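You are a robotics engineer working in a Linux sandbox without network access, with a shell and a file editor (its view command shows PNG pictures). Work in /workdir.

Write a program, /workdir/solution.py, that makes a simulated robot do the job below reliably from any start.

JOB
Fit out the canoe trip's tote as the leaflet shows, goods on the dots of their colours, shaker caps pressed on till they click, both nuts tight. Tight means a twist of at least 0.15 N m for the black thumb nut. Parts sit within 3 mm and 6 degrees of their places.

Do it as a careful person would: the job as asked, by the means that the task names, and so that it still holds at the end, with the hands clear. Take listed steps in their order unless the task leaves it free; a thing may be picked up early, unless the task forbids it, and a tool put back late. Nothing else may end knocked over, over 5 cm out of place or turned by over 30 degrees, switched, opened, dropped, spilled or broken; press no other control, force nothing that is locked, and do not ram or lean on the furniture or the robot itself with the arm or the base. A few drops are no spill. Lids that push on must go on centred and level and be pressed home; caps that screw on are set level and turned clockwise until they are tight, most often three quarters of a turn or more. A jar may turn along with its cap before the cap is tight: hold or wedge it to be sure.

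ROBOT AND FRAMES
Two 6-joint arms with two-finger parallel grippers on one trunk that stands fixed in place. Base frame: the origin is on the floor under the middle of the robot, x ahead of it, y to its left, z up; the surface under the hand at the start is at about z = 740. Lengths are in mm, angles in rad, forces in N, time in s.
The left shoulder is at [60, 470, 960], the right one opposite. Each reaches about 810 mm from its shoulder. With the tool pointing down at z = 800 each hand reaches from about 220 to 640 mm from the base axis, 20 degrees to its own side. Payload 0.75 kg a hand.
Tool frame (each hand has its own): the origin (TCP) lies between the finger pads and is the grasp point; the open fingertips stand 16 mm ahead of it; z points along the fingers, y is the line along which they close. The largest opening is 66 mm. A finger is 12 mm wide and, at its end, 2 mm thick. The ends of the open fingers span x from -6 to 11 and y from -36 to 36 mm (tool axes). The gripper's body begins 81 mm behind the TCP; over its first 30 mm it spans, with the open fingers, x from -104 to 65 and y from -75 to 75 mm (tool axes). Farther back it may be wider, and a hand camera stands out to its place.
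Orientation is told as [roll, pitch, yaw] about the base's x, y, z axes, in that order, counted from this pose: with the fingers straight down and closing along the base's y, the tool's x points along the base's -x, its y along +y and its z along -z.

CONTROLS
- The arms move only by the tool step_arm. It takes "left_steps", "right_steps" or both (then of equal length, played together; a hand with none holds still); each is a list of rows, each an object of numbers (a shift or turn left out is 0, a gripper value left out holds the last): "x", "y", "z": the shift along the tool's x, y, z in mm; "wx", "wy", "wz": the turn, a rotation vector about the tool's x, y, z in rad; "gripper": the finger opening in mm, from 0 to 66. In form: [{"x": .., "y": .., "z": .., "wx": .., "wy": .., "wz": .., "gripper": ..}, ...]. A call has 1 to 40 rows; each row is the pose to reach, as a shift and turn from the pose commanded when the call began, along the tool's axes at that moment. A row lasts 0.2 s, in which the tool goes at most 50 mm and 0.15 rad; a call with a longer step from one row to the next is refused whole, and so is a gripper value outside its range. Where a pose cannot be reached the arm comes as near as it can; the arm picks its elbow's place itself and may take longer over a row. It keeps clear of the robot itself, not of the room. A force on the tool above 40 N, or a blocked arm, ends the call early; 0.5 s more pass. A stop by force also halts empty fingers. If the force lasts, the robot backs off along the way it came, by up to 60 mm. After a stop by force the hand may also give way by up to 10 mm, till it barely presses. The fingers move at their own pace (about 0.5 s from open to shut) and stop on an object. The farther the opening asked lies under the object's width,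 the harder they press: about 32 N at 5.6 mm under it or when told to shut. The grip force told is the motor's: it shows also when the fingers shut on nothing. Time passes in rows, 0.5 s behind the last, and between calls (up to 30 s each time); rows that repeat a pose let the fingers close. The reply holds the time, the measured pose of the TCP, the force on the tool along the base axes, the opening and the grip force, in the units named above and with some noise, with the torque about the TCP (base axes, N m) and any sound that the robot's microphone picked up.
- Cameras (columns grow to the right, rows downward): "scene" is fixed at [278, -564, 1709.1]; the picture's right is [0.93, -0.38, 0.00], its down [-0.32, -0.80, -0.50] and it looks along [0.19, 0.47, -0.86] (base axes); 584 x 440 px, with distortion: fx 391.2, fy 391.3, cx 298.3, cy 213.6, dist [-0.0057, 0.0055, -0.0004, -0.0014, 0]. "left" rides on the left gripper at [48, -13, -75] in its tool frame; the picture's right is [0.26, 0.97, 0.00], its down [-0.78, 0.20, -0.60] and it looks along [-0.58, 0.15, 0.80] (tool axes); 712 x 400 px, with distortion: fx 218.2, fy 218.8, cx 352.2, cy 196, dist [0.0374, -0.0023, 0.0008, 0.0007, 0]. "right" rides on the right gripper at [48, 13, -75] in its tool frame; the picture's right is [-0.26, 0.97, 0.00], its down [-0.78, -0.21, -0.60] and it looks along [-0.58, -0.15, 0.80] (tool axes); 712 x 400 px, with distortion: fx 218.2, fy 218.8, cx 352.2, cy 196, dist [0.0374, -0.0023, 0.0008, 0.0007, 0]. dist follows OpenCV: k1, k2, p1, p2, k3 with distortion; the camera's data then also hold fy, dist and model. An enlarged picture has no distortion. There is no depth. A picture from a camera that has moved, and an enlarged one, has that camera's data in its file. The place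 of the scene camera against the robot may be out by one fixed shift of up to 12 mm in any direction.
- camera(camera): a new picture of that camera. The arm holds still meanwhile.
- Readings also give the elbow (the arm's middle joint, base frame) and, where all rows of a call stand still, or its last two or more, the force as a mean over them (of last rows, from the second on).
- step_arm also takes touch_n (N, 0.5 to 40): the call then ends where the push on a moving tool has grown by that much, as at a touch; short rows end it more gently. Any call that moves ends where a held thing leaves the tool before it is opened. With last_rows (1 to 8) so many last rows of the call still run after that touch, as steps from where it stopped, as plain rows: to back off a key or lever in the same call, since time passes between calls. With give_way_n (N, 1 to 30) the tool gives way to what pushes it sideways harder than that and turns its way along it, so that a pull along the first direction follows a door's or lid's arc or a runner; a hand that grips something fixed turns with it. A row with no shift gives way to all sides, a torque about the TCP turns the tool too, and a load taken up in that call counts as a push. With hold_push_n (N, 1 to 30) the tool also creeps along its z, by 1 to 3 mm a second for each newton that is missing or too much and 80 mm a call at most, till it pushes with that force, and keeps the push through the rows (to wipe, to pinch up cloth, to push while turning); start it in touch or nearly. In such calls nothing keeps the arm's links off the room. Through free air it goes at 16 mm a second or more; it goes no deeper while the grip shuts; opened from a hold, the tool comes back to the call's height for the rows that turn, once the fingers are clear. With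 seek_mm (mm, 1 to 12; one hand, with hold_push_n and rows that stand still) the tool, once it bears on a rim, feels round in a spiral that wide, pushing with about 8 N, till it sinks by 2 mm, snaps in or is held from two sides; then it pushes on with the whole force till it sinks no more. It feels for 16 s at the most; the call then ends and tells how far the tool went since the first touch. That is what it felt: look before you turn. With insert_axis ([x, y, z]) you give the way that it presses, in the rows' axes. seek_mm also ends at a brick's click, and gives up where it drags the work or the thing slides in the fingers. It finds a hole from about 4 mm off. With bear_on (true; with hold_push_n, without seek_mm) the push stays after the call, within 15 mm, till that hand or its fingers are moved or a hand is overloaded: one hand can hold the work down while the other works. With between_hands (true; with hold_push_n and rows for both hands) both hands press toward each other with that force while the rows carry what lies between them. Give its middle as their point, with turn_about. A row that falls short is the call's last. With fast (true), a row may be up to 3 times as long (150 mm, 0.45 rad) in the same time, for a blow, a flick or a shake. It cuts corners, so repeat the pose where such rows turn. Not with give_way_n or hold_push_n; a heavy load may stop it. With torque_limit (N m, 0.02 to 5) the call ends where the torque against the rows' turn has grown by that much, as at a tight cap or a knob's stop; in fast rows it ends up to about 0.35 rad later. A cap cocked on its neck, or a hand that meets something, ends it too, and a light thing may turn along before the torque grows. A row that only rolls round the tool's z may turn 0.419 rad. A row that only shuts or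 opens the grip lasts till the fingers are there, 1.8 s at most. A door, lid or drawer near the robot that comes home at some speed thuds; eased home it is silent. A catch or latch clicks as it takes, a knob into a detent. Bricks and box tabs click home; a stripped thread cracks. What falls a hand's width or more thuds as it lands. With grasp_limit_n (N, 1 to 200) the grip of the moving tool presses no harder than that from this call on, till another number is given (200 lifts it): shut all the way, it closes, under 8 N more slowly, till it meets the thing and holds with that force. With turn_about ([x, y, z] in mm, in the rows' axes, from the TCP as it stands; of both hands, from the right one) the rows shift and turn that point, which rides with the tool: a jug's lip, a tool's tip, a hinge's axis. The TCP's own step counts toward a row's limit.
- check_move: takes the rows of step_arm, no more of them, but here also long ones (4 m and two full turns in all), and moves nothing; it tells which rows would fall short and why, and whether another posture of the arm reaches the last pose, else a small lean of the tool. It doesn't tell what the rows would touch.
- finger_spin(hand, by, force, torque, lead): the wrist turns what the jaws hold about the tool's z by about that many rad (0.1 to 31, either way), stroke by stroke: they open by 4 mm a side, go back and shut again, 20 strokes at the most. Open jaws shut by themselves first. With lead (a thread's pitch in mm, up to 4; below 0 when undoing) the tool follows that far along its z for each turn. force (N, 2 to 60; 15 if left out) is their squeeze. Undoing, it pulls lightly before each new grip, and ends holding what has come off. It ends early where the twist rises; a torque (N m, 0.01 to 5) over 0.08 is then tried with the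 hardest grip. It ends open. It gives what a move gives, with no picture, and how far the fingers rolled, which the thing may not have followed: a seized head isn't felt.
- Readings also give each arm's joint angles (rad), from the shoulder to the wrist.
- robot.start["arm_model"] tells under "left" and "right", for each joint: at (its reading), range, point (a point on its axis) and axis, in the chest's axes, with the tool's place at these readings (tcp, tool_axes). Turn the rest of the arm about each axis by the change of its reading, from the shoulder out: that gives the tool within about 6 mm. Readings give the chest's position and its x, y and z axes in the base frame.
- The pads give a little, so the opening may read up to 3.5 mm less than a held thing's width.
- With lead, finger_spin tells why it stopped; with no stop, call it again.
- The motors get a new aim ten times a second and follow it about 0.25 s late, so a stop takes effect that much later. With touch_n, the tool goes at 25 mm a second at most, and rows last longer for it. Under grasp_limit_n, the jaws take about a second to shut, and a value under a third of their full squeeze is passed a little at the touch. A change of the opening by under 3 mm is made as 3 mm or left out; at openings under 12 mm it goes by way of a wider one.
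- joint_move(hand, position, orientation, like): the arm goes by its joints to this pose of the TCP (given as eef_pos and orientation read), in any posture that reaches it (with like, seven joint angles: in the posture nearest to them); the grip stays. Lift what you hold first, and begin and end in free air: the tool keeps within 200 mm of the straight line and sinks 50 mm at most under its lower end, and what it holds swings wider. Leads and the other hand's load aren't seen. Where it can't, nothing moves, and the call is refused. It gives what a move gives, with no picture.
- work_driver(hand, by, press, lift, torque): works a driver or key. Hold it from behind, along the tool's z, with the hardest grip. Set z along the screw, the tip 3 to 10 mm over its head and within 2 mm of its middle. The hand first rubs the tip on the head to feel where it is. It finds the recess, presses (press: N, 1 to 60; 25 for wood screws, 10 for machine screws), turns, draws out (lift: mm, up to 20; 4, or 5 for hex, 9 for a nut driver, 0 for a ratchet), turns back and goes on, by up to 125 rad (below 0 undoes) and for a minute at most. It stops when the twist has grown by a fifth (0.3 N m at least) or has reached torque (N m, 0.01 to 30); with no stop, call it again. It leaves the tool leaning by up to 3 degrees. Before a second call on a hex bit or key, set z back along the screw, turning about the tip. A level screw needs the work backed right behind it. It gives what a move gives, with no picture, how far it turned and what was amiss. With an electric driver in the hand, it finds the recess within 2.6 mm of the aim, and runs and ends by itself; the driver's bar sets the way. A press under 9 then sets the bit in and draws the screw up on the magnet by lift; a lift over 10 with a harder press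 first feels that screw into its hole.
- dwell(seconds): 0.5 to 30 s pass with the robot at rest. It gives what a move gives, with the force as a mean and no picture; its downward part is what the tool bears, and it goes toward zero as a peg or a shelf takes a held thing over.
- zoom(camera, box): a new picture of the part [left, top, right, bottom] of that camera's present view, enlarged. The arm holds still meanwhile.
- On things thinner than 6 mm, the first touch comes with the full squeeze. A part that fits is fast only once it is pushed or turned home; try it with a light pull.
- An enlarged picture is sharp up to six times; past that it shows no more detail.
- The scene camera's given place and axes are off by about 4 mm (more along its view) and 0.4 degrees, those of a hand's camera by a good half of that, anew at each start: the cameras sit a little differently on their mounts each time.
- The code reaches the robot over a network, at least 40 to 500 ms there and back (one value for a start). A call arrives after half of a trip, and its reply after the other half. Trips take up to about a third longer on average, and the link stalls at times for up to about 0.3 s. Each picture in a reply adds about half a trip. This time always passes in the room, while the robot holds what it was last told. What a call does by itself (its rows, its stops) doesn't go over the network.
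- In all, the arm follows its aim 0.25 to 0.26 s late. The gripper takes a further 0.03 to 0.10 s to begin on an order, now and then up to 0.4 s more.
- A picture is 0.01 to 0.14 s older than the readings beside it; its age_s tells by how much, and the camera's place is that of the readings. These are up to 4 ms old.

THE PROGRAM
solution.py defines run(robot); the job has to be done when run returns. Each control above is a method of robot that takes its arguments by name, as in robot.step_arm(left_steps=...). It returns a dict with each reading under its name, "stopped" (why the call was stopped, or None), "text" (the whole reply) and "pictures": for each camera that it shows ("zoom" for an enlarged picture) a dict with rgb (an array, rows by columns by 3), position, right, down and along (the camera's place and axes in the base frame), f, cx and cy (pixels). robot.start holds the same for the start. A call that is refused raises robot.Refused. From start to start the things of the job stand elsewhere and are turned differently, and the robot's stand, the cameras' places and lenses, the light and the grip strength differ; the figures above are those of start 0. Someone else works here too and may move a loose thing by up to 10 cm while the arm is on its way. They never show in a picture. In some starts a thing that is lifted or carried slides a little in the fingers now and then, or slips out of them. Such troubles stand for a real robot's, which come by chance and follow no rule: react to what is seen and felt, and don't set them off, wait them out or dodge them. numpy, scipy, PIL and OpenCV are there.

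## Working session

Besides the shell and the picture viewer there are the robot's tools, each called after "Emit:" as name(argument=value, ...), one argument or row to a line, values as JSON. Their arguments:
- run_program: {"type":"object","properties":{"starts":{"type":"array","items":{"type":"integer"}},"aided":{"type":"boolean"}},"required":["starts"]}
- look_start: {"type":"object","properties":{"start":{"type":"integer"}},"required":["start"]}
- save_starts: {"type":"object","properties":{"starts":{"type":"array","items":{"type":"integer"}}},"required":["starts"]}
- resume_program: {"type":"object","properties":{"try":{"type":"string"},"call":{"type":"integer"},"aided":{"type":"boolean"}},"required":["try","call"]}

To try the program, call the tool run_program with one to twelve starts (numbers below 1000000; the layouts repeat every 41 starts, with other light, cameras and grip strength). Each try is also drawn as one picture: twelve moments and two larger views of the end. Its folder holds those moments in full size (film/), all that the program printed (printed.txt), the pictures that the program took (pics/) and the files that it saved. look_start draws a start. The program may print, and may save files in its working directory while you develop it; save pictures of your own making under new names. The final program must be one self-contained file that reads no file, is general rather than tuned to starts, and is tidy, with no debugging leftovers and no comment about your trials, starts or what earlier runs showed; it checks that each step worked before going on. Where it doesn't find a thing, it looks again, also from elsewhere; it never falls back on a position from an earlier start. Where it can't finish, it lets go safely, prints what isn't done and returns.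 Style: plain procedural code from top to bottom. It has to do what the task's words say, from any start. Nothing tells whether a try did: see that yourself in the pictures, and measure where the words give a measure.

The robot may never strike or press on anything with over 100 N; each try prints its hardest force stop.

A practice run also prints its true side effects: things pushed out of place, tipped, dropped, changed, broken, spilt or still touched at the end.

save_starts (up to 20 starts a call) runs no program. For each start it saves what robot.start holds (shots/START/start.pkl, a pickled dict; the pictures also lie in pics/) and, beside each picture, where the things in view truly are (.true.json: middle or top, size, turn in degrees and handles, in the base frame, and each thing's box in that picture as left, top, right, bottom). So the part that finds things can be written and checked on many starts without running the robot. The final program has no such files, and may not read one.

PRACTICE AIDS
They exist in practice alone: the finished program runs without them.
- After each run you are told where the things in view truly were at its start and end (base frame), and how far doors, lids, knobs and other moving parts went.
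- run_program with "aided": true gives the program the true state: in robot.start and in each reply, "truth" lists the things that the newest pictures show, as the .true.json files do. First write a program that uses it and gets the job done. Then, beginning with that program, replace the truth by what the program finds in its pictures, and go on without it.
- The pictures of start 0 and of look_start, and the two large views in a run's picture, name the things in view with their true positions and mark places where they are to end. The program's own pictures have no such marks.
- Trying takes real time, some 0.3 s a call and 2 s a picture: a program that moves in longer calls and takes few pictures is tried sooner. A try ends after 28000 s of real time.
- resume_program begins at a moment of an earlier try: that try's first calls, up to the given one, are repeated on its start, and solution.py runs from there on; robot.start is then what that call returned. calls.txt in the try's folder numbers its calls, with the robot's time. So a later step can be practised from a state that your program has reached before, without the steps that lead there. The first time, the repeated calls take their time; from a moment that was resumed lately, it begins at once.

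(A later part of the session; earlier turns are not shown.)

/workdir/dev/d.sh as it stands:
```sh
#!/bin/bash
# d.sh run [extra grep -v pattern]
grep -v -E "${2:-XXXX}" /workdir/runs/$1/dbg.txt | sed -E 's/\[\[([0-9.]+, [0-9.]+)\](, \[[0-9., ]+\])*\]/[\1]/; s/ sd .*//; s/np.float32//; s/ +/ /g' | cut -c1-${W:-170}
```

```bash
cd /workdir/dev; cat src/01_base.py src/02_motion.py
```

```text
"""Fit out the canoe trip's tote: dividers, goods, shaker caps, carrying bar and thumb nuts.

Poses are 4 x 4 matrices in the base frame, lengths are in mm and angles in rad. A thing is a dict with
its kind, its name and its pose; its frame lies at the middle of its foot, with z up.
"""
import itertools
import math
import pickle, time, traceback  #DBG

import cv2
import numpy as np
from scipy.ndimage import gaussian_filter, median_filter
from scipy.optimize import least_squares, linear_sum_assignment
from scipy.spatial import ConvexHull
from scipy.spatial.transform import Rotation

TABLE = 740.0
HANDS = ("left", "right")
SIDE = {"left": 1.0, "right": -1.0}
OTHER = {"left": "right", "right": "left"}
UP = np.array([0.0, 0.0, 1.0])

STATE = {}
ARMS = {}
THINGS = []
MISSING = []
LOG = []  #DBG
def dbg(*a):  #DBG
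    with open('dbg.txt', 'a') as f: print(f"[{STATE.get('calls', 0)} {STATE.get('time', 0):.0f}s]", *[np.round(v, 2).tolist() if isinstance(v, (np.ndarray, float, np.floating)) else v for v in a], file=f)  #DBG
def six(T): return np.r_[T[:3, 3], np.degrees(turn_of(T))]  #DBG


class Trouble(Exception):
    """A step did not come out as it should."""


# ---------------------------------------------------------------- poses

def rot_x(a):
    c, s = math.cos(a), math.sin(a)
    return np.array([[1.0, 0, 0], [0, c, -s], [0, s, c]])


def rot_y(a):
    c, s = math.cos(a), math.sin(a)
    return np.array([[c, 0, s], [0, 1.0, 0], [-s, 0, c]])


def rot_z(a):
    c, s = math.cos(a), math.sin(a)
    return np.array([[c, -s, 0], [s, c, 0], [0, 0, 1.0]])


def rot_about(w):
    angle = math.sqrt(w[0] ** 2 + w[1] ** 2 + w[2] ** 2)
    if angle < 1e-15:
        return np.eye(3)
    k = np.array([[0, -w[2], w[1]], [w[2], 0, -w[0]], [-w[1], w[0], 0]]) / angle
    return np.eye(3) + math.sin(angle) * k + (1 - math.cos(angle)) * k @ k


def pose(place=(0, 0, 0), axes=None):
    T = np.eye(4)
    T[:3, 3] = place
    if axes is not None:
        T[:3, :3] = axes
    return T


def flat(x, y, yaw=0.0, z=TABLE):
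    return pose((x, y, z), rot_z(yaw))


def inverse(T):
    return pose(-T[:3, :3].T @ T[:3, 3], T[:3, :3].T)


def apply(T, points):
    return np.asarray(points, float) @ T[:3, :3].T + T[:3, 3]


def shifted(T, by):
    return pose(T[:3, 3] + by, T[:3, :3])


def turn_of(T):
    return Rotation.from_matrix(T[:3, :3]).as_rotvec()


def twist_of(T):
    return np.concatenate([T[:3, 3], turn_of(T)])


def twisted(x):
    return pose(x[:3], rot_about(x[3:6]))


def yaw_of(T):
    return math.atan2(T[1, 0], T[0, 0])


def tilt_of(T):
    return math.acos(min(1.0, max(-1.0, T[2, 2])))


def heading(a):
    return np.array([math.cos(a), math.sin(a), 0.0])


def between(A, B, t):
    return pose(A[:3, 3] + t * (B[:3, 3] - A[:3, 3]), A[:3, :3] @ rot_about(t * turn_of(inverse(A) @ B)))


def pointing_down(yaw, lean=0.0):
    """Tool axes with the camera looking toward yaw, and the fingers leaning that way by lean."""
    return rot_z(yaw) @ rot_y(math.pi - lean)


# ---------------------------------------------------------------- kinematics

UPPER_ARM = np.array([60.0, 0.0, 300.0])
FOREARM = 300.0
WRIST_TO_TCP = 200.0
SHOULDER = {hand: np.array([60.0, 470.0 * SIDE[hand], 960.0]) for hand in HANDS}
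JOINT_LOW = np.array([-2.9, -1.7, 0.5, -2.2, 0.2, -2.92])
JOINT_HIGH = np.array([2.9, 1.205, 2.75, 2.2, 2.12, 2.92])
LEEWAY = np.array([1.0, 0.05, 1.0, 1.0, 0.5, 1.0])
MOUNT = {hand: pose((47.72, -12.63 * SIDE[hand], -75.0),
                    rot_z(-math.pi / 2 - 0.2587 * SIDE[hand]) @ rot_x(0.6395) @ rot_z(math.pi)) for hand in HANDS}


def outward(hand, P):
    """The direction from a hand's shoulder to a place, seen from above."""
    return math.atan2(P[1, 3] - SHOULDER[hand][1], P[0, 3] - SHOULDER[hand][0])


def links(hand, q):
    """The elbow, the wrist and the tool pose at these six joint angles."""
    way = -SIDE[hand]
    axes = rot_z(way * q[0]) @ rot_y(q[1])
    elbow = SHOULDER[hand] + axes @ UPPER_ARM
    axes = axes @ rot_y(q[2])
    wrist = elbow + FOREARM * axes[:, 2]
    axes = axes @ rot_z(way * q[3]) @ rot_y(q[4]) @ rot_z(way * q[5])
    return elbow, wrist, pose(wrist + WRIST_TO_TCP * axes[:, 2], axes)


def forward(hand, q):
    return links(hand, q)[2]


def backward(hand, T):
    """The joint angles, elbow up, for a tool pose; beyond its reach the arm is taken as stretched."""
    way = -SIDE[hand]
    x, y, z = T[:3, 3] - WRIST_TO_TCP * T[:3, 2] - SHOULDER[hand]
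    upper, crook = math.hypot(UPPER_ARM[0], UPPER_ARM[2]), math.atan2(UPPER_ARM[0], UPPER_ARM[2])
    bend = math.acos(min(1.0, max(-1.0, (x * x + y * y + z * z - upper ** 2 - FOREARM ** 2) / (2 * upper * FOREARM))))
    swing = math.atan2(y, x)
    lift = (math.atan2(math.hypot(x, y), z) - crook
            - math.atan2(FOREARM * math.sin(bend), upper + FOREARM * math.cos(bend)))
    W = (rot_z(swing) @ rot_y(lift + bend + crook)).T @ T[:3, :3]
    return np.array([way * swing, lift, bend + crook, way * math.atan2(W[1, 2], W[0, 2]),
                     math.acos(min(1.0, max(-1.0, W[2, 2]))), way * math.atan2(W[2, 1], -W[2, 0])])


def joint_errors(q, trim):
    """How far the links truly stand from the motors' readings: offsets, sag under their weight and gearing."""
    fore = q[1] + q[2]
    on_wrist = 0.7 * (math.sin(fore) * math.cos(q[4]) + math.cos(fore) * math.sin(q[4]) * math.cos(q[3]))
    on_elbow = 3.7 * math.sin(fore) + on_wrist
    on_shoulder = 6.4 * math.sin(q[1] + 0.2) + on_elbow
    on_roll = -0.7 * math.sin(fore) * math.sin(q[4]) * math.sin(q[3])
    load = np.array([0.0, on_shoulder - 7, on_elbow - 3.5, on_roll, on_wrist, 0.0])
    return trim[0:6] + trim[12:18] * load + trim[18:24] * (q - (0.7, 0.4, 1.2, 0.0, 1.3, 0.0))


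def true_stand(hand, trim):
    return shifted(twisted(trim[24:30]), SHOULDER[hand]) @ pose(-SHOULDER[hand])


def true_tool(hand, q, trim=None):
    if trim is None:
        return ARMS[hand]["stand"] @ forward(hand, q + joint_errors(q, ARMS[hand]["trim"]))
    return true_stand(hand, trim) @ forward(hand, q + joint_errors(q, trim))


def true_mount(hand, trim=None):
    return MOUNT[hand] @ twisted((ARMS[hand]["trim"] if trim is None else trim)[6:12])


def in_range(q, spare):
    return (q > JOINT_LOW + spare * LEEWAY).all() and (q < JOINT_HIGH - spare * LEEWAY).all()


def joints_for(hand, T, spare=0.0):
    """The motor angles that truly put the tool at T, or None where that is out of reach."""
    real = backward(hand, inverse(ARMS[hand]["stand"]) @ T)
    if real[2] < JOINT_LOW[2] - 0.1:
        return None
    q = real - joint_errors(real - ARMS[hand]["trim"][:6], ARMS[hand]["trim"])
    return q if in_range(q, spare) else None


# ---------------------------------------------------------------- motion

PLAY = np.array([4.5, 12.0, 8.0, 3.0, 4.0, 4.0]) * 1e-3
STIFFNESS = np.array([85.0, 235.0, 210.0, 25.0, 85.0, 10.0])
OPEN = 66.0
SPREAD = np.random.default_rng(0).random(20000)


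def note(reply):
    """Take in the readings of a reply."""
    STATE["text"] = reply["text"]
    STATE['calls'] = STATE.get('calls', -1) + 1; STATE['time'] = reply.get('time_s', STATE.get('time', 0))  #DBG
    if 'truth' in reply: STATE['truth'] = reply['truth']  #DBG
    for hand in HANDS:
        if hand + "_eef_pos" in reply:
            arm = ARMS[hand]
            axes = Rotation.from_euler("xyz", reply[hand + "_orientation"]).as_matrix() @ pointing_down(0.0)
            arm["read"] = pose(reply[hand + "_eef_pos"], axes)
            arm["q"] = backward(hand, pose(arm["read"][:3, 3] + arm["bias"][:3], rot_about(arm["bias"][3:]) @ axes))
            arm["width"] = reply[hand + "_width"]
            arm["force"] = np.array(reply[hand + "_contact_force"])
            arm["torque"] = np.array(reply[hand + "_wrist_torque"])
            carry_along(hand)
    return reply


def carry_along(hand):
    held = ARMS[hand]["held"]
    if held is not None:
        held["pose"] = tool(hand) @ held["in hand"]


def wake(robot):
    STATE.clear()
    STATE["robot"] = robot
    THINGS.clear()
    MISSING.clear()
    for hand in HANDS:
        ARMS[hand] = {"trim": np.zeros(30), "stand": np.eye(4), "bias": np.zeros(6), "slack": np.zeros(6),
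                      "held": None, "looks": 0}
    note(robot.start)
    for arm in ARMS.values():
        arm["aim"] = arm["q"].copy()


def tool(hand):
    return true_tool(hand, ARMS[hand]["q"])


def restart(hand):
    """After a stop, or a move that the robot made by itself, the command lies where the arm is."""
    ARMS[hand].update(aim=ARMS[hand]["q"].copy(), slack=np.zeros(6))


def play_rows(hand, path, pressing=False, **options):
    """Send one row for each set of joint angles, leading each joint by the play that its friction takes up."""
    arm = ARMS[hand]
    while len(path):
        start = inverse(forward(hand, arm["aim"] + arm["slack"]))
        aim, slack, rows = arm["aim"], arm["slack"], []
        for q in path[:40]:
            lead = np.clip(slack + 4 * (q - aim), -PLAY, PLAY)
            step = twist_of(start @ forward(hand, q + lead))
            if rows and np.linalg.norm(step[3:]) > 2.6:
                break
            aim, slack = q, lead
            rows.append(dict(zip(("x", "y", "z", "wx", "wy", "wz"), map(float, step))))
        path = path[len(rows):]
        reply = note(STATE["robot"].step_arm(**{hand + "_steps": rows}, **options))
        arm.update(aim=aim if pressing else arm["q"].copy(), slack=slack)
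        extra = [l for l in reply['text'].split('\n') if not l.startswith(('time_s', 'left_', 'right_', 'chest', 'stops so far')) and 'joints allow' not in l]  #DBG
        if extra: dbg('  !!', hand, extra)  #DBG
        if STATE.get('trace'): dbg('      rows', hand, len(rows), 'miss', tool(hand)[:3, 3] - true_tool(hand, aim)[:3, 3], 'F', arm['force'], 'w', arm['width'])  #DBG
        if reply["stopped"] or "out of reach" in reply["text"]:
            restart(hand)
            return False
    return True


def paced(hand, path, pace):
    """Fill in a path of joint angles so that no row is longer than pace, with a gentle start and end."""
    path = np.array(path)
    fine = np.concatenate([np.linspace(a, b, 2 + int(np.abs(b - a).max() / 0.05))[1:] for a, b in zip(path, path[1:])])
    fine = np.vstack([path[:1], fine])
    poses = [forward(hand, q) for q in fine]
    steps = [max(np.linalg.norm(b[:3, 3] - a[:3, 3]) / pace,
                 np.linalg.norm(b[:3, :3] - a[:3, :3]) / 1.414 / (pace / 330),
                 1e-6) for a, b in zip(poses, poses[1:])]
    along = np.concatenate([[0], np.cumsum(steps)])
    count = int(along[-1] + (2.0 if along[-1] > 0.5 else 1.0))
    weights = np.minimum(1.0, np.minimum(np.arange(count), np.arange(count)[::-1]) * 0.5 + 0.5)
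    marks = np.cumsum(weights) / weights.sum() * along[-1]
    return [np.array([np.interp(mark, along, joint) for joint in fine.T]) for mark in marks]


def sweep(hand, path, pace=30.0, **options):
    return play_rows(hand, paced(hand, [ARMS[hand]["aim"], *path], pace), **options)


def line_to(hand, A, B, spacing=10.0):
    """Joint angles along the straight line from A to B, or None where it leaves the arm's reach."""
    count = 1 + int(max(np.linalg.norm(B[:3, 3] - A[:3, 3]), 150 * np.linalg.norm(turn_of(inverse(A) @ B))) / spacing)
    path = [joints_for(hand, between(A, B, (i + 1) / count), -0.07) for i in range(count)]
    if any(q is None for q in path) or any(np.abs(a - b).max() > 1 for a, b in zip(path, path[1:])):
        return None
    return path


def posture(hand, T):
    q = joints_for(hand, T, -0.07)
    if q is None:
        raise Trouble(f"the {hand} hand can't reach its place")
    return q


def aimed(hand):
    return true_tool(hand, ARMS[hand]["aim"])


def glide(hand, T, pace=15.0, **options):
    """Move the tool along a straight line to T."""
    path = line_to(hand, aimed(hand), T, min(pace, 10.0))
    if path is None:
        raise Trouble(f"the {hand} hand can't reach along its line")
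    return sweep(hand, path, pace, **options)


def set_fingers(hand, width, **options):
    """Open or shut the fingers while the arm keeps its command."""
    note(STATE["robot"].step_arm(**{hand + "_steps": [{"gripper": float(width)}] * 3}, **options))


def close_on(hand, width):
    """Bring the fingers gently up to a thing of that width, then squeeze it."""
    openings = [width + 2, width - 1.5, width - 4.5] if width > 16 else []
    note(STATE["robot"].step_arm(**{hand + "_steps": [{"gripper": float(w)} for w in openings + [0, 0, 0]]}))


def press(hand, point, forces):
    """Push straight down at a point with each force in turn until a snap is heard, and ease off again.

    Each joint is sent as far beyond its place as its share of the load bends it, so nothing pushes sideways.
    """
    arm = ARMS[hand]
    start, local, heard = arm["q"].copy(), apply(inverse(tool(hand)), point), False
    levers = np.array([point[2] - apply(true_tool(hand, start + 1e-4 * unit), local)[2] for unit in np.eye(6)]) / 0.1
    for force in forces:
        goal = start + force * levers / STIFFNESS
        went = play_rows(hand, [*np.linspace(arm["aim"], goal, 6)[1:], goal], pressing=True)
        heard = "snap" in STATE["text"]
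        dbg('    press', force, apply(tool(hand), local) - point, arm['force'])  #DBG
        if heard or not went:
            break
    play_rows(hand, np.linspace(arm["aim"], arm["q"], 6)[1:])
    return heard


def roll(hand, by, step, **options):
    """Turn the wrist alone, clockwise as the hand sees it; returns whether it went all the way."""
    aim = ARMS[hand]["aim"]
    goal = aim + (0, 0, 0, 0, 0, -SIDE[hand] * by)
    return play_rows(hand, [*np.linspace(aim, goal, 2 + int(abs(by) / step))[1:], goal, goal], pressing=True, **options)


def settle(hand, T, marks, within, way=UP):
    """Bring the tool down to T so that the marks (tool frame) are right to within that much sideways.

    A joint stops most evenly when it has been running, so every try comes from above with a slight turn that
    keeps all joints moving. What is left of the miss is averaged over the tries and taken out.
    """
    arm, goal, middle = ARMS[hand], posture(hand, T), apply(T, np.mean(marks, axis=0))
    starts = [joints_for(hand, pose(middle + 13 * way, rot_about(0.035 * turn - 0.0175)) @ pose(-middle) @ T, -0.15)
              for turn in SPREAD[:180].reshape(-1, 3)]
    run = max((goal - q for q in starts if q is not None),
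              key=lambda run: np.abs(run / (5, 9, 9, 13, 13, 3)).min(), default=0 * goal)
    for attempt in range(14):
        rows = paced(hand, [arm["aim"], goal - run], 15.0)
        rows += [goal - run * t for t in (1.0, 0.72, 0.46, 0.24, 0.08, 0.0)]
        if not play_rows(hand, rows, pressing=True):
            raise Trouble(f"the {hand} hand met something")
        arm["aim"] = arm["aim"] + (arm["q"] - arm["aim"]) / min(attempt + 1.3, 4)
        miss = apply(tool(hand), marks) - apply(T, marks)
        allowed = within * (1 + 0.08 * attempt)
        if np.linalg.norm(miss[:, :2], axis=1).max() < allowed and np.abs(miss[:, 2]).max() < 0.6 + allowed:
            break
    dbg('    settle', hand, attempt + 1, np.linalg.norm(miss[:, :2], axis=1).max(), miss[:, 2])  #DBG
```

```bash
cd /workdir/dev; cat src/03_shapes.py src/04_travel.py
```

```text
# ---------------------------------------------------------------- shapes
# A shape holds convex solids (as planes), points on its sharp edges with their directions, and barrels:
# round parts (one end, its radius, the other end, its radius) whose outline depends on the view.

PLANES = 20
FLOOR = 9.0
WALL = 52.0
POST = 150.0
STUD = 176.0
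STUD_X = 146.5
PITCH = 66.0
DOT_RADIUS = 16.75
RACK_ROWS = (0.0, 40.0, 80.0, 120.0)
GOODS = {
    "oil flask": ("flask", -1.5, 0.5, (0.09, 0.08, -0.56)),
    "syrup flask": ("flask", -0.5, 0.5, (0.01, -0.41, -0.69)),
    "soap flask": ("flask", 0.5, 0.5, (-0.90, -0.32, 0.37)),
    "match tin": ("tin", 1.5, 0.5, (-0.28, -0.10, 0.23)),
    "salt shaker": ("shaker", -1.5, -0.5, (0.32, 0.49, 0.74)),
    "pepper shaker": ("shaker", -0.5, -0.5, (-0.87, -0.71, -0.40)),
    "cinnamon shaker": ("shaker", 0.5, -0.5, (-0.23, -0.51, -0.54)),
    "chili shaker": ("shaker", 1.5, -0.5, (-0.01, -0.83, -0.67)),
}
DOTS = np.array([(column * PITCH, row * PITCH, FLOOR) for _, column, row, _ in GOODS.values()])
DOT_TINTS = np.array([tint for *_, tint in GOODS.values()])


def hull(corners):
    corners = np.asarray(corners, float)
    planes = ConvexHull(corners).equations
    planes = planes[np.unique(np.round(planes * (200, 200, 200, 5)), axis=0, return_index=True)[1]]
    assert len(planes) <= PLANES, len(planes)  #DBG
    middle = (corners.min(0) + corners.max(0)) / 2
    return np.resize(planes, (PLANES, 4)), middle, np.linalg.norm(corners - middle, axis=1).max(), corners


def block(xs, ys, zs):
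    return hull([(x, y, z) for x in xs for y in ys for z in zs])


def drum(x, y, z0, r0, z1, r1):
    turns = np.arange(16) * math.pi / 8
    return hull([(x + r * math.cos(a), y + r * math.sin(a), z) for z, r in ((z0, r0), (z1, r1)) for a in turns])


def edge(*corners):
    rows = []
    for a, b in zip(np.array(corners, float), np.array(corners[1:], float)):
        length = np.linalg.norm(b - a)
        count = max(1, round(length))
        rows += [np.concatenate([a + (b - a) * (i + 0.5) / count, (b - a) / length]) for i in range(count)]
    return np.array(rows)


def ring(x, y, z, radius):
    a = np.linspace(0, 2 * math.pi, max(12, round(2 * math.pi * radius)), endpoint=False)
    return np.column_stack([x + radius * np.cos(a), y + radius * np.sin(a), 0 * a + z, -np.sin(a), np.cos(a), 0 * a])


def shape(solids, edges=(), barrels=()):
    planes, middles, radii, corners = zip(*solids)
    return {"planes": np.array(planes), "middles": np.array(middles), "radii": np.array(radii), "corners": corners,
            "barrels": list(barrels), "edges": np.vstack(list(edges) + [np.zeros((0, 6))])}


def tote_shape():
    solids = [block((-139.5, 139.5), (-73.5, 73.5), (0, FLOOR))]
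    edges = [ring(x, y, z + 0.2, DOT_RADIUS) for x, y, z in DOTS] + [edge((-129.5, -68.5, WALL), (129.5, -68.5, WALL))]
    barrels = []
    for s in (-1, 1):
        solids += [block((-139.5, 139.5), (63.5 * s, 73.5 * s), (0, WALL)),
                   block((129.5 * s, 139.5 * s), (-73.5, 73.5), (0, WALL)),
                   hull([(s * STUD_X + u * a, v * b, z) for u in (-1, 1) for v in (-1, 1)
                         for a, b in ((7, 11.8), (5.8, 13)) for z in (4, POST)]),
                   drum(s * STUD_X, 0, POST, 3, STUD, 3)]
        barrels += [((s * STUD_X, 0, POST + 2), 2.9, (s * STUD_X, 0, STUD - 2), 2.9)]
        barrels += [((s * STUD_X + u, v, WALL + 10), 2, (s * STUD_X + u, v, POST - 4), 2)
                    for u in (-5, 5) for v in (-11, 11)]
        edges += [edge((-139, 73.5 * s, WALL), (139, 73.5 * s, WALL))]
        for x in (-PITCH, 0, PITCH):
            for u in (-1, 1):
                edges += [edge((x + 4.3 * u, 63.5 * s, WALL), (x + 4.3 * u, 68.5 * s, WALL)),
                          edge((x + 2.9 * u, 63.5 * s, FLOOR + 10), (x + 2.9 * u, 63.5 * s, WALL - 4))]
        for a, b in ((-129.5, -70.3), (-61.7, -4.3), (4.3, 61.7), (70.3, 129.5)):
            edges += [edge((a, 63.5 * s, WALL), (b, 63.5 * s, WALL))]
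        for v in (-1, 1):
            edges += [edge((129.5 * s, 63.5 * v, WALL), (129.5 * s, 4.3 * v, WALL), (134.5 * s, 4.3 * v, WALL)),
                      edge((139.5 * s, 73 * v, WALL), (139.5 * s, 15 * v, WALL)),
                      edge((129.5 * s, 2.9 * v, FLOOR + 10), (129.5 * s, 2.9 * v, WALL - 4))]
    return shape(solids, edges, barrels)


def turned_shape(profile, rings):
    """A round thing, from the (height, radius) corners of its profile and those that show as rings."""
    parts = [(z0, r0, z1, r1) for (z0, r0), (z1, r1) in zip(profile, profile[1:]) if z1 > z0]
    return shape([drum(0, 0, *part) for part in parts], [ring(0, 0, z, r) for z, r in rings],
                 [((0, 0, z0), r0, (0, 0, z1), r1) for z0, r0, z1, r1 in parts if z1 - z0 > 8])


def divider_shape(half, slots, mouth):
    """A divider whose slots open toward its top (mouth 1) or its foot (mouth -1)."""
    open_z, root_z, shut_z = 30 + 29.8 * mouth, 30 - 0.5 * mouth, 30 - 29.8 * mouth
    ends = [-half] + [x + d for x in slots for d in (-2.9, 2.9)] + [half]
    solids = [block((-half, half), (-2.5, 2.5), (shut_z, root_z))]
    solids += [block(span, (-2.5, 2.5), (shut_z, open_z)) for span in zip(ends[::2], ends[1::2])]
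    edges = [edge((x, -2.5, 59.8), (x, 2.5, 59.8)) for x in (-half, half)]
    for y in (-2.5, 2.5):
        edges += [edge((-half + 2, y, shut_z), (half - 2, y, shut_z))]
        edges += [edge((a + 2, y, open_z), (b - 2, y, open_z)) for a, b in zip(ends[::2], ends[1::2])]
        edges += [edge((x, y, 2), (x, y, 59.8)) for x in (-half, half)]
        edges += [edge((x, y, root_z), (x, y, open_z - 2 * mouth)) for x in ends[1:-1]]
    return shape(solids, edges)


def bar_shape():
    solids = [hull([(x, s * y, 8 + t * z)
                    for x in (-136, 136) for s in (-1, 1) for t in (-1, 1) for y, z in ((11.7, 4.7), (8.7, 7.7))])]
    barrels = [((-130, y, z), 4.7, (130, y, z), 4.7) for y in (-7, 7) for z in (5, 11)]
    edges = []
    for x in (-STUD_X, STUD_X):
        solids.append(drum(x, 0, 0, 13, 16, 13))
        barrels.append(((x, 0, 0), 12.9, (x, 0, 16), 12.9))
        edges += [ring(x, 0, 0, 12.9), ring(x, 0, 16, 12.9)] + [ring(x, 0, 16, 3.67)] * 2
    return shape(solids, edges, barrels)


def finger_shape(s):
    rows = ((16.5, -2, 8.5, 0, 2), (-35, -21, 23, 4.5, 24.5), (-50, -27, 30, 6.5, 27), (-81, -25, 25, 7.5, 28))
    return shape([hull([(x, s * y, z) for z, x0, x1, y0, y1 in rows for x in (x0, x1) for y in (y0, y1)])])


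def palm_shape(s):
    return shape([block((-18, 18), (-75, 75), (-96, -80)), block((38, 65), (-26 * s, 0), (-90, -66)),
                  block((-110, -55), (-21, 21), (-137, -96)), block((-55, 60), (-21, 21), (-130, -96)),
                  drum(0, 0, -230, 45, -130, 45)])


SHAPES = {
    "table": shape([block((0, 690), (-650, 650), (-40, 0))],
                   [edge((350, 650, 0), (0, 650, 0), (0, -650, 0), (350, -650, 0))]),
    "leaflet": shape([hull([(x, y, z) for y in (-212, 212) for x, z in ((0, 0), (152, 263), (200, 0))])],
                     [edge((0, -212, 0), (0, 212, 0)), edge((48.5, -202, 84), (48.5, 202, 84))]),
    "tote": tote_shape(),
    "long divider": divider_shape(133.8, (-PITCH, 0, PITCH), 1),
    "short divider": divider_shape(67.9, (0,), -1),
    "rack": shape([block((-76, 76), (-24, 144), (0, 8))]
                  + [block((28 * s, 52 * s), (y + 3.3 * t, y + 8.3 * t), (0, 22))
                     for s in (-1, 1) for t in (-1, 1) for y in RACK_ROWS]),
    "bar": bar_shape(),
    "shaker": turned_shape([(0, 23.9), (73.8, 23.9), (73.8, 18), (84, 18)],
                           [(0, 23.9), (73.8, 23.9), (73.8, 18), (84, 18)]),
    "capped shaker": turned_shape([(0, 23.9), (85, 23.9), (85, 22.9), (89, 22.9)],
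                                  [(0, 23.9), (74.4, 23.9), (89, 22.9)]),
    "flask": turned_shape([(0, 24.3), (87.8, 24.3), (99.8, 14), (112.7, 14), (113.7, 13)],
                          [(0, 24.3), (87.8, 24.3), (99.8, 14), (113.7, 13)]),
    "tin": turned_shape([(0, 23.3), (84, 23.3), (84, 23.5), (93.5, 23.5), (95, 22)], [(0, 23.3), (84, 23.5), (95, 22)]),
    "cap": turned_shape([(0, 23.8), (10, 23.8), (10, 22.9), (14, 22.9)], [(0, 23.8), (0, 20.0), (14, 22.9)]),
    "nut": turned_shape([(2.4, 13.7), (14.4, 13.6)],
                        [(0, 3.7), (0, 7.8), (2.4, 13.7), (14.4, 13.5), (14.4, 3.37), (14.4, 3.37)]),
    "finger+": finger_shape(1),
    "finger-": finger_shape(-1),
    "left palm": palm_shape(1),
    "right palm": palm_shape(-1),
    "base": shape([block((-300, 168), (-585, 585), (700, 830))]
                  + [drum(x, y, 830, 100, 960, 100) for x, y, _ in SHOULDER.values()]),
    "limb": shape([drum(0, 0, -40, 45, FOREARM, 35)]),
}


def fingers(T, width):
    return [{"kind": "finger+", "pose": T @ pose((0, width / 2, 0))},
            {"kind": "finger-", "pose": T @ pose((0, -width / 2, 0))}]


def hand_parts(hand, T, width):
    return fingers(T, width) + [{"kind": hand + " palm", "pose": T}]


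def arm_parts(hand, q, width):
    """The fingers, the palm and the two limbs of an arm, as things."""
    T = true_tool(hand, q)
    joints = [SHOULDER[hand], links(hand, q)[0], apply(T, (0, 0, -WRIST_TO_TCP))]
    parts = hand_parts(hand, T, width)
    for start, (x, y, z) in zip(joints, np.diff(joints, axis=0)):
        parts.append({"kind": "limb",
                      "pose": pose(start, rot_z(math.atan2(y, x)) @ rot_y(math.atan2(math.hypot(x, y), z)))})
    return parts


def other_arm(hand):
    return arm_parts(OTHER[hand], ARMS[OTHER[hand]]["q"], ARMS[OTHER[hand]]["width"])


def all_but(things, *left_out):
    return [thing for thing in things if not any(thing is one for one in left_out)]


def forget(thing):
    THINGS[:] = all_but(THINGS, thing)


def lose(thing):
    forget(thing)
    MISSING.append(thing)


def lies(thing):
    return thing["pose"][2, 2] < 0.5


def middle_of(thing):
    return thing["pose"] @ pose(HOLDS[thing["kind"]][3] / 2 * UP)


def upside_down(thing):
    return thing["pose"] @ pose(HOLDS[thing["kind"]][3] * UP, rot_x(math.pi))


def on_its_side(kind, P):
    """The pose of a good that lies with its middle over the level frame P, and its top toward P's x."""
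    return P @ pose((-HOLDS[kind][3] / 2, 0, 24), rot_y(math.pi / 2))


def footing(thing):
    """The frame about which a thing on the table may have shifted and turned: its own, or a level one where it lies."""
    return pose(middle_of(thing)[:3, 3]) if lies(thing) else thing["pose"]


def riders_of(thing):
    return [rider for rider in THINGS if rider.get("on") is thing]


def put(thing, T):
    """Give a thing a new pose; what stands on it goes along."""
    for rider in riders_of(thing):
        rider["pose"] = T @ inverse(thing["pose"]) @ rider["pose"]
    thing["pose"] = T


def solids_of(things, grow=0.0):
    """The planes, middles and radii of all solids of these things, in the base frame."""
    planes, middles, radii = [np.zeros((0, PLANES, 4))], [np.zeros((0, 3))], [np.zeros(0)]
    for thing in things:
        form = SHAPES[thing["kind"]]
        planes.append(form["planes"] @ inverse(thing["pose"]) - (0, 0, 0, grow))
        middles.append(apply(thing["pose"], form["middles"]))
        radii.append(form["radii"] + 2 * abs(grow))
    return np.concatenate(planes), np.concatenate(middles), np.concatenate(radii)


def hidden(points, eye, solids):
    """Which of the points have one of the solids between them and the eye."""
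    planes, middles, radii = solids
    rays = points - eye
    length = np.linalg.norm(rays, axis=1, keepdims=True)
    along = np.clip((rays / length) @ (middles - eye).T, 0, length)
    point, solid = np.nonzero(((middles - eye) ** 2).sum(1)
                              - along * (2 * (rays / length) @ (middles - eye).T - along) < radii ** 2)
    near = np.einsum("nkj,nj->nk", planes[solid, :, :3], points[point]) + planes[solid, :, 3]
    far = (planes[..., :3] @ eye + planes[..., 3])[solid]
    cut = near / np.where(near == far, 1e-9, near - far)
    enter = np.where(near > 0, np.where(far > 0, 2.0, cut), 0.0).max(1, initial=0)
    leave = np.where((near <= 0) & (far > 0), cut, 1.0).min(1, initial=1)
    result = np.zeros(len(points), bool)
    result[point[enter < leave]] = True
    return result


# ---------------------------------------------------------------- keeping clear

FAR = 30.0
BASE = solids_of([{"kind": "base", "pose": np.eye(4)}])


def skin(corners, step):
    """Points about step apart on a convex solid, its corners and edges first."""
    count = int(2 * np.ptp(corners, axis=0).max() / step) + 1
    shares = np.array([(i, j, count - i - j) for i in range(count + 1) for j in range(count + 1 - i)]) / count
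    shares = shares[np.argsort(-(shares == 0).sum(1), kind="stable")]
    points = np.einsum("sk,fkj->sfj", shares, corners[ConvexHull(corners).simplices]).reshape(-1, 3)
    return points[np.unique(np.floor(points / step), axis=0, return_index=True)[1]]


def skin_of(thing):
    form = SHAPES[thing["kind"]]
    if "skin" not in form:
        form["skin"] = np.vstack([skin(corners, max(6.0, radius / 7 if radius > 150 else min(11.0, radius / 7)))
                                  for corners, radius in zip(form["corners"], form["radii"])])
    return form["skin"]


def gaps(points, solids):
    """How far each of the points stays from the solids, up to FAR."""
    planes, low, high = solids[0], points.min(0), points.max(0)
    nearest = planes[..., :3] @ ((low + high) / 2) + planes[..., 3] - np.abs(planes[..., :3]) @ ((high - low) / 2)
    planes = planes[nearest.max(1, initial=-FAR) < FAR].transpose(1, 0, 2).reshape(-1, 4).astype(np.float32)
    depths = planes[:, :3] @ points.T.astype(np.float32) + planes[:, 3:]
    return depths.reshape(PLANES, -1, len(points)).max(0).min(0, initial=FAR)


def gap(points, solids):
    return float(gaps(points, solids).min())


def room_for(parts, solids):
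    return min(gap(apply(part["pose"], skin_of(part)), solids) for part in parts)


def off_base(hand, q):
    """How far the hand stays from the robot's own base, both truly and as the arm's controller reckons it."""
    tools = [T for T in (forward(hand, q), true_tool(hand, q)) if T[0, 3] < 430]
    return min([room_for(hand_parts(hand, T, OPEN), BASE) for T in tools], default=FAR)


def obstacles(hand):
    """The solids that this hand has to keep clear of."""
    things = solids_of(all_but(THINGS, ARMS[hand]["held"]))
    return tuple(np.concatenate(pair) for pair in zip(things, solids_of(other_arm(hand), 8.0)))


def moving_parts(hand, q):
    parts, held = arm_parts(hand, q, ARMS[hand]["width"]), ARMS[hand]["held"]
    if held is not None:
        parts.append({"kind": held["kind"], "pose": parts[2]["pose"] @ held["in hand"]})
    return parts[:3] + parts[4:]


def leans_by(hand, q):
    """How far the held thing is from upright at these joint angles."""
    held = ARMS[hand]["held"]
    return math.pi if held is None else tilt_of(true_tool(hand, q) @ held["in hand"])


def leg(hand, a, b):
    """Joint angles along the line from a to b, with the wrist turned so that an upright thing in the hand stays so."""
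    count, held = 1 + int(np.abs((b - a) * (600, 600, 450, 250, 250, 150)).max() / 12), ARMS[hand]["held"]
    path = list(np.linspace(a, b, count + 1))
    if max(leans_by(hand, a), leans_by(hand, b)) < 0.6:
        ups = [forward(hand, q)[:3, :3] @ held["in hand"][:3, 2] for q in path]
        for i in range(1, count):
            T, up = forward(hand, path[i]), ups[0] + (ups[-1] - ups[0]) * i / count
            axes = rot_about(np.cross(ups[i], up)) @ T[:3, :3]
            path[i] = backward(hand, pose(T[:3, 3] + WRIST_TO_TCP * (axes[:, 2] - T[:3, 2]), axes))
    return path


def leg_is_clear(hand, path, solids, ends, spare):
    """Whether the arm can follow the path with room to spare; near the ends it need have no more room than there."""
    path = np.array(path)
    if not in_range(path, -0.1) or np.abs(np.diff(path, axis=0)).max() > 0.4:
        return False
    for q in path[np.argsort(SPREAD[:len(path)])]:
        parts = moving_parts(hand, q)
        wanted = min([spare] + [room - 1.5 + 0.1 * np.linalg.norm(parts[2]["pose"][:3, 3] - place)
                                for place, room in ends])
        if min(room_for(parts, solids), off_base(hand, q)) < wanted:
            return False
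    return True


def raised(hand, q, rise):
    """Joint angles for the tool that much higher, leaning and drawn in as far as the arm's reach asks."""
    T = true_tool(hand, q)
    out = heading(outward(hand, T))
    for k in range(60):
        axes = rot_about(np.cross(out, UP) * min(0.0175 * k, 0.28)) @ T[:3, :3]
        higher = joints_for(hand, pose(T[:3, 3] + rise * UP - 7.5 * max(0, k - 16) * out, axes), -0.05)
        if higher is not None and np.abs(higher - q).max() < 1.5:
            return higher
    return None


def route(hand, start, goal, spare=14.0):
    """The legs of a clear way between two postures, over all that stands on the table; None if there is none."""
    solids, known, rng = obstacles(hand), {}, np.random.default_rng(3)
    ends = [(true_tool(hand, q)[:3, 3], min(room_for(moving_parts(hand, q), solids), off_base(hand, q)))
            for q in (start, goal)]

    def legs_through(*stops):
        stops = [start] + [q for q in stops if q is not None] + [goal]
        for a, b in zip(stops, stops[1:]):
            key = a.tobytes() + b.tobytes()
            if key not in known:
                path = leg(hand, a, b)
                known[key] = path if leg_is_clear(hand, path, solids, ends, spare) else None
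            if known[key] is None:
                return None
        return [known[a.tobytes() + b.tobytes()] for a, b in zip(stops, stops[1:])]

    rises, above = np.array([0, 25, 55, 90, 130, 180, 240]), []
    ceiling = TABLE + (125 if ARMS[hand]["held"] is None else 160)
    for q in (start, goal):
        lowest = min(apply(part["pose"], skin_of(part))[:, 2].min() for part in moving_parts(hand, q))
        least = max(0.0, ceiling - lowest) if np.linalg.norm(ends[0][0] - ends[1][0]) > 90 else 0.0
        above.append([raised(hand, q, rise) if rise else None for rise in least + rises])
    for i, j in sorted(np.ndindex(len(rises), len(rises)), key=sum):
        legs = legs_through(above[0][i], above[1][j])
        if legs:
            return legs
    for _ in range(150):
        a, b = (side[rng.integers(5)] for side in above)
        middle = raised(hand, (start + goal) / 2 + rng.normal(size=6) * (0.3, 0.15, 0.3, 0, 0, 0.5),
                        rng.uniform(40, 220))
        if middle is not None and leans_by(hand, middle) < 0.45 + 2 * max(leans_by(hand, q) for q in (start, goal)):
            legs = legs_through(a, middle, b)
            if legs:
                return legs
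    return route(hand, start, goal, 0.45 * spare) if spare > 4 else None


def follow(hand, legs):
    pace = 40.0 if ARMS[hand]["held"] is None else 25.0
    if not play_rows(hand, [q for path in legs for q in paced(hand, path, pace) + [path[-1]]]):
        raise Trouble(f"the {hand} hand was stopped on its way")


def parking(hand):
    return joints_for(hand, pose((290, 430 * SIDE[hand], 1090), pointing_down(0.0)))


def park(hand):
    """Draw the hand back to its own side, high above everything."""
    if np.abs(ARMS[hand]["q"] - parking(hand)).max() > 0.15:
        legs = route(hand, ARMS[hand]["aim"], parking(hand))
        if legs is None:
            raise Trouble(f"the {hand} hand can't draw back")
        follow(hand, legs)


def travel(hand, goal):
    """Take the hand to a posture by a clear way, with the other one out of that way unless it holds something."""
    if ARMS[OTHER[hand]]["held"] is None:
        park(OTHER[hand])
    legs = route(hand, ARMS[hand]["aim"], goal)
    if legs is None:
        raise Trouble(f"the {hand} hand finds no clear way")
    follow(hand, legs)
```

```bash
cd /workdir/dev; ls /workdir/runs/064_start117 | head -30; grep -l "leant on" /workdir/runs/0[56]*/dbg.txt | head -20; W=250 ./d.sh 064_start117 | awk -F'[][ ]' '($2>=195 && $2<=206) || ($2>=630 && $2<=684)' | head -60
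```

```text
calls.txt
dbg.txt
film
film.png
k0.pkl
k1.pkl
k10.pkl
k11.pkl
k12.pkl
k13.pkl
k14.pkl
k15.pkl
k16.pkl
k17.pkl
k18.pkl
k2.pkl
k3.pkl
k4.pkl
k5.pkl
k6.pkl
k7.pkl
k8.pkl
k9.pkl
log.pkl
pics
printed.txt
solution.py
trouble635.pkl
trouble680.pkl
trouble725.pkl
/workdir/runs/064_start117/dbg.txt
[197 391s] settle left 4 0.74 [0.18]
[198 392s] gripped short divider 3.8 [0.13, 0.46, -0.05, -0.28, -0.01, -0.2]
[201 406s] !! right ['the right upper arm leant on something, up to 7 N']
[203 406s] held short divider [0.27, 336.0] 0.79 slid [2.09, -0.39, 1.78, -0.09, -0.06, 0.15] base [0.09, -0.1, -0.26, -0.03, -0.0, -0.06]
[203 406s] held short divider [0.9, 389.0] 0.8 slid [2.9, -0.1, 10.17, -0.28, 13.76, -0.13] base [0.01, 0.0, -0.25, -0.04, -0.01, -0.0]
[203 406s] at (np.float64(14.689692137568112), np.float64(65.16917439153929))
[204 413s] !! left ['the right upper arm leant on something, up to 11 N']
[205 415s] !! left ['the right upper arm leant on something, up to 12 N']
[206 418s] !! left ['the right upper arm leant on something, up to 11 N']
[632 1256s] fit tote 0.8 1606 moved [0.19, -0.1, 0.47, 0.18, -0.18, 0.31]
[632 1256s] rider salt shaker 0.82 [-0.49, 0.2, 0.02]
[632 1256s] on dot salt shaker 0.36
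[632 1256s] KEEP k18
[632 1256s] plan bar right 0.0 0.0 False [372.38, -30.11, 890.47]
[636 1267s] fit bar 0.01 305 moved [-0.0, -0.03, -0.0, 0.0, -0.0, -0.02]
[636 1267s] TROUBLE the bar isn't where it was ['carry_out', 'put_bar', 'slot_in', 'fetch', 'take', 'grasp', 'look_before_grasp', 'fit_standing']
[636 1267s] KEEP trouble635
[680 1325s] search bar 0.0 [0.6399999856948853]
[680 1325s] search nut 0.0 [0.67, 0.64]
[680 1325s] plan bar right 0.0 0.0 False [373.05, -30.69, 889.64]
[681 1333s] !! right ['stopped in row 14 (right hand): the force on the tool passed its limit at 40 N (the readings are from after the stop); the commanded pose is now the measured one']
[681 1333s] TROUBLE the right hand was stopped on its way ['carry_out', 'put_bar', 'slot_in', 'fetch', 'take', 'grasp', 'travel', 'follow']
[681 1333s] KEEP trouble680
```

```bash
cd /workdir/dev; cat /workdir/runs/064_start117/printed.txt | head -30; cat ulib.py; cat lg.py; cat q64.py; W=250 ./d.sh 064_start117 | awk -F'[][ ]' '($2>=85 && $2<=106) || ($2>=190 && $2<=197)' | head -40
```

```text
Mishap: the bar isn't where it was.
Mishap: the right hand was stopped on its way.
Mishap: the right hand was stopped on its way.
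Mishap: the right hand was stopped on its way.
Mishap: the right hand was stopped on its way.
Mishap: the right hand was stopped on its way.
Mishap: the right hand was stopped on its way.
Stopped: a step keeps failing. Not done: the bar, starting the right nut, starting the left nut, tightening the right nut, tightening the left nut.


def restore(robot, path):
    wake(robot)
    arms, things = pickle.load(open(path, 'rb'))[:2]
    for h in HANDS:
        for k in ('trim', 'stand', 'bias', 'looks', 'held'): ARMS[h][k] = arms[h][k]
    THINGS[:] = things
    STATE['calls'] = -1
    note(robot.start)
    for h in HANDS:
        restart(h)
        if np.abs(arms[h]['q'] - ARMS[h]['q']).max() < 0.01: ARMS[h].update(aim=arms[h]['aim'], slack=arms[h]['slack'])
        else: dbg('state differs', h)


def keep(name):
    pickle.dump((ARMS, THINGS, STATE['calls']), open(name + '.pkl', 'wb')); dbg('KEEP', name)


def test(robot, path, fn):
    restore(robot, path)
    try: fn()
    except Exception: dbg(traceback.format_exc()[-900:])
    finally: pickle.dump(LOG, open('log.pkl', 'wb'))


def go_on(first, last=99):
    for k, (name, step, arguments) in enumerate(steps()):
        if first <= k <= last:
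            keep(f'k{k}'); carry_out(step, arguments)
    keep('end')
    free_hands()


whole_run = run
def run(robot):
    try: whole_run(robot)
    except Exception: dbg(traceback.format_exc()[-900:]); print('CRASH')
    finally: pickle.dump(LOG, open('log.pkl', 'wb'))
"""offline helpers for logs"""
import sys,pickle,os,numpy as np,cv2
sys.path.insert(0,'/workdir')
import solution as S
from solution import *
S.dbg=lambda *a: print(*[np.round(v,2).tolist() if isinstance(v,(np.ndarray,float,np.floating)) else v for v in a])
def load(run):
    L=pickle.load(open(f'/workdir/runs/{run}/log.pkl','rb'))
    V={}
    for e in L:
        if e[0]=='view':
            v=dict(e[1]); v['rgb']=cv2.imdecode(v['rgb'],1); v['things']=e[2]; v['truth']=e[3]; v['trims']=e[4]; V[v['call']]=v
    return L,V
def use(v):
    for h in HANDS: ARMS[h]={'trim':v['trims'][h],'stand':true_stand(h,v['trims'][h])}
    THINGS[:]=v['things']
def save(imgs,name='a',cols=2,scale=1.0):
    imgs=[cv2.resize(i,None,fx=scale,fy=scale,interpolation=cv2.INTER_AREA if scale<1 else cv2.INTER_CUBIC) for i in imgs]
    h=max(i.shape[0] for i in imgs); w=max(i.shape[1] for i in imgs)
    rows=-(-len(imgs)//cols); out=np.zeros((rows*h,cols*w,3),np.uint8)
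    for k,i in enumerate(imgs):
        if i.ndim==2: i=np.dstack([i]*3)
        out[k//cols*h:k//cols*h+i.shape[0],k%cols*w:k%cols*w+i.shape[1]]=np.clip(i,0,255)
    cv2.imwrite(f'/workdir/pics/{name}.png',out[...,::-1])
def lifted(v): return (np.sqrt(v['rgb']/255.)*255).astype(np.uint8)
def overlay(v,things,others=None,lift=False,col=(255,0,255)):
    im=lifted(v) if lift else v['rgb'].copy()
    for t in things:
        _,px,_=outline(v,t,things if others is None else others)
        for p in px: cv2.circle(im,(int(round(p[0]*8)),int(round(p[1]*8))),5,col,-1,cv2.LINE_AA,3)
    cv2.putText(im,str(v['call']),(5,20),0,0.6,(255,255,0),2)
    return im
def rect(v,T,o,a,b,ra,rb,k=4,step=10,lift=True,label=''):
    """image on the plane o + s*a + t*b (frame T); s to the right, t upward"""
    s,t=np.meshgrid(np.arange(ra[0],ra[1],1/k),np.arange(rb[1],rb[0],-1/k))
    P=np.array(o,float)+s[...,None]*np.array(a,float)+t[...,None]*np.array(b,float)
    im=cv2.remap(lifted(v) if lift else v['rgb'],project(v,apply(T,P)).astype(np.float32),None,cv2.INTER_CUBIC)
    ov=im.copy()
    for x in range(int(np.ceil(ra[0]/step))*step,int(ra[1]),step):
        c=int(round((x-ra[0])*k)); cv2.line(ov,(c,0),(c,im.shape[0]),(0,255,255) if x else (255,0,0),1)
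    for y in range(int(np.ceil(rb[0]/step))*step,int(rb[1]),step):
        r=int(round((rb[1]-y)*k)); cv2.line(ov,(0,r),(im.shape[1],r),(0,255,255) if y else (255,0,0),1)
    im=cv2.addWeighted(im,0.7,ov,0.3,0)
    every=step*(1 if step*k>=36 else 2)
    for x in range(int(np.ceil(ra[0]/every))*every,int(ra[1]),every): cv2.putText(im,str(x),(int((x-ra[0])*k)-8,12),0,0.35,(255,255,255),1)
    for y in range(int(np.ceil(rb[0]/every))*every,int(rb[1]),every): cv2.putText(im,str(y),(1,int((rb[1]-y)*k)+4),0,0.35,(255,255,255),1)
    cv2.putText(im,str(v['call'])+label,(30,30),0,0.5,(255,255,0),1)
    return im
def survey_of(run):
    L,V=load(run); vs=[V[c] for c in [e for e in L if e[0]=='survey'][0][1]]; use(vs[-1]); return L,vs
def truth_of(s):
    import json,glob
    d={}
    for f in glob.glob(f'/workdir/shots/{s}/pics/*.true.json'):
        e=json.load(open(f)); e=e if isinstance(e,list) else e.get('things',e)
        for t in e: d[(t['name'],tuple(t['centre']))]=t
    return list(d.values())
def mosaic(vs,z=740,cell=2.5):
    corner=(150,-750); size=(int(800/cell),int(1500/cell))
    st=[]
    for v in vs:
        im,seen=plan_view(v,z,corner,size,cell); im[~seen]=np.nan; st.append(im)
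    st=np.array(st); m=np.nan_to_num(np.nanmedian(st,0)); n=(~np.isnan(st[...,0])).sum(0)
    return m.transpose(1,0,2)[::-1,::-1].copy(),n.T[::-1,::-1]
def jac(hand,q):
    T=forward(hand,q); J=[]
    for j in range(6):
        U=forward(hand,q+1e-5*np.eye(6)[j]); J.append(np.r_[(U[:3,3]-T[:3,3])/1e3,turn_of(pose(axes=U[:3,:3]@T[:3,:3].T))]/1e-5)
    return np.array(J).T
def enter(v):
    """state as it was at a view"""
    use(v); th=[dict(t) for t in v['things']]; THINGS[:]=th
    for t in th:
        if t.get('on') is not None: t['on']=named(t['on']['name'])[0]
    for h in HANDS: ARMS[h].update(held=None,width=66.,q=parking(h))
    ARMS[v['hand']].update(q=v['q'],width=v['width'])
def held_of(v):
    return min((t for t in THINGS if 'in hand' in t),key=lambda t:np.linalg.norm((v['tool']@t['in hand'])[:3,3]-t['pose'][:3,3]))
def state(path):
    arms,things=pickle.load(open('/workdir/runs/'+path+'.pkl','rb'))[:2]; ARMS.update(arms); THINGS[:]=things
def plot(extra=(),name='a'):
    im=np.full((750,1400,3),255,np.uint8); px=lambda p:(int(700-p[1]),int(900-p[0]))
    for t in [{'kind':'base','pose':np.eye(4)}]+THINGS+list(extra):
        for c in SHAPES[t['kind']]['corners']:
            h=cv2.convexHull(np.array([px(p) for p in apply(t['pose'],c)])); cv2.polylines(im,[h],True,t.get('col',(0,0,0)),1)
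        if 'name' in t: cv2.putText(im,t['name'][:6],px(t['pose'][:3,3]),0,0.4,(0,0,255),1)
    for h in HANDS: cv2.circle(im,px(SHOULDER[h]),585,(0,160,0),1)
    save([im],name,1,0.7)
from lg import *
for run,c in [a.split(':') for a in sys.argv[1:]]:
    L,V=load(run); c=int(c); vs=[V[k] for k in sorted(V) if k>=c][:2]
    v=vs[0]; enter(v); t=held_of(v); tote=named('tote')[0]; h=v['hand']
    print(run,v['call'],h,t['name'],'grip',np.round(six(inverse(t['in hand'])),1),'q',np.round(v['q'],2))
    for p in arm_parts(h,v['q'],v['width'])[:3]: print('  ',p['kind'],[(o['name'],round(room_for([p],solids_of([o])),1)) for o in all_but(THINGS,t) if room_for([p],solids_of([o]))<12])
    print('   stud tops in tool',np.round(apply(inverse(v['tool'])@tote['pose'],[(-STUD_X,0,STUD),(STUD_X,0,STUD)]),1).tolist())
[89 145s] search table 0.0 [0.7400000095367432, 0.5400000214576721]
[89 145s] search leaflet 0.0 [0.6899999976158142]
[89 145s] search rack 0.0 [0.7799999713897705, 0.550000011920929]
[89 145s] search bar 0.0 [0.6800000071525574]
[89 145s] search flask 0.0 [0.7200000286102295, 0.7099999785423279, 0.6100000143051147]
[89 145s] search shaker 0.0 [0.72, 0.62, 0.64, 0.6]
[89 145s] search tin 0.0 [0.8299999833106995]
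[89 145s] search cap 0.0 [0.7900000214576721, 0.7900000214576721, 0.7599999904632568, 0.75]
[89 145s] search nut 0.0 [0.67, 0.64]
[89 145s] KEEP k0
[89 145s] work place 184 2.41 [372.89, -30.0] -114.0 False
[89 145s] aside bar right 0.04 [0.45, 0.0, 19.6, 0.0, 174.0, 0.0] [414.54, -495.86, 740.0, 0.0, 0.0, 0.17]
[91 180s] fit bar 0.92 309 moved [1.32, -1.34, 0.9, -0.03, 0.03, 0.02]
[95 187s] settle right 2 0.51 [-0.23]
[96 189s] gripped bar 23.1 [0.37, -0.01, 1.68, -0.13, 0.48, 0.21]
[100 202s] held bar [0.91, 287.0] 0.0 slid [0.87, -0.23, -1.48, 0.09, 0.34, 0.15] base [0.87, -0.23, -1.48, 0.09, 0.34, 0.15]
[101 204s] settle right 1 1.18 [-0.23]
[102 206s] lower -3 [-0.38, -0.63, 0.45, -0.07, 0.1, 0.03] [-2.2, -0.6, 11.0]
[104 209s] aside cap right 0.02 [1.5, 0.0, 20.0, 0.0, 180.0, 0.0] [414.17, -370.86, 740.0, 0.0, 0.0, 60.17]
[191 378s] fit rack 0.89 673 moved [0.22, 0.11, -0.3, 0.1, -0.0, 0.03]
[191 378s] rider short divider 0.82 [-0.05, -0.03, 0.08]
[197 391s] settle left 4 0.74 [0.18]
```

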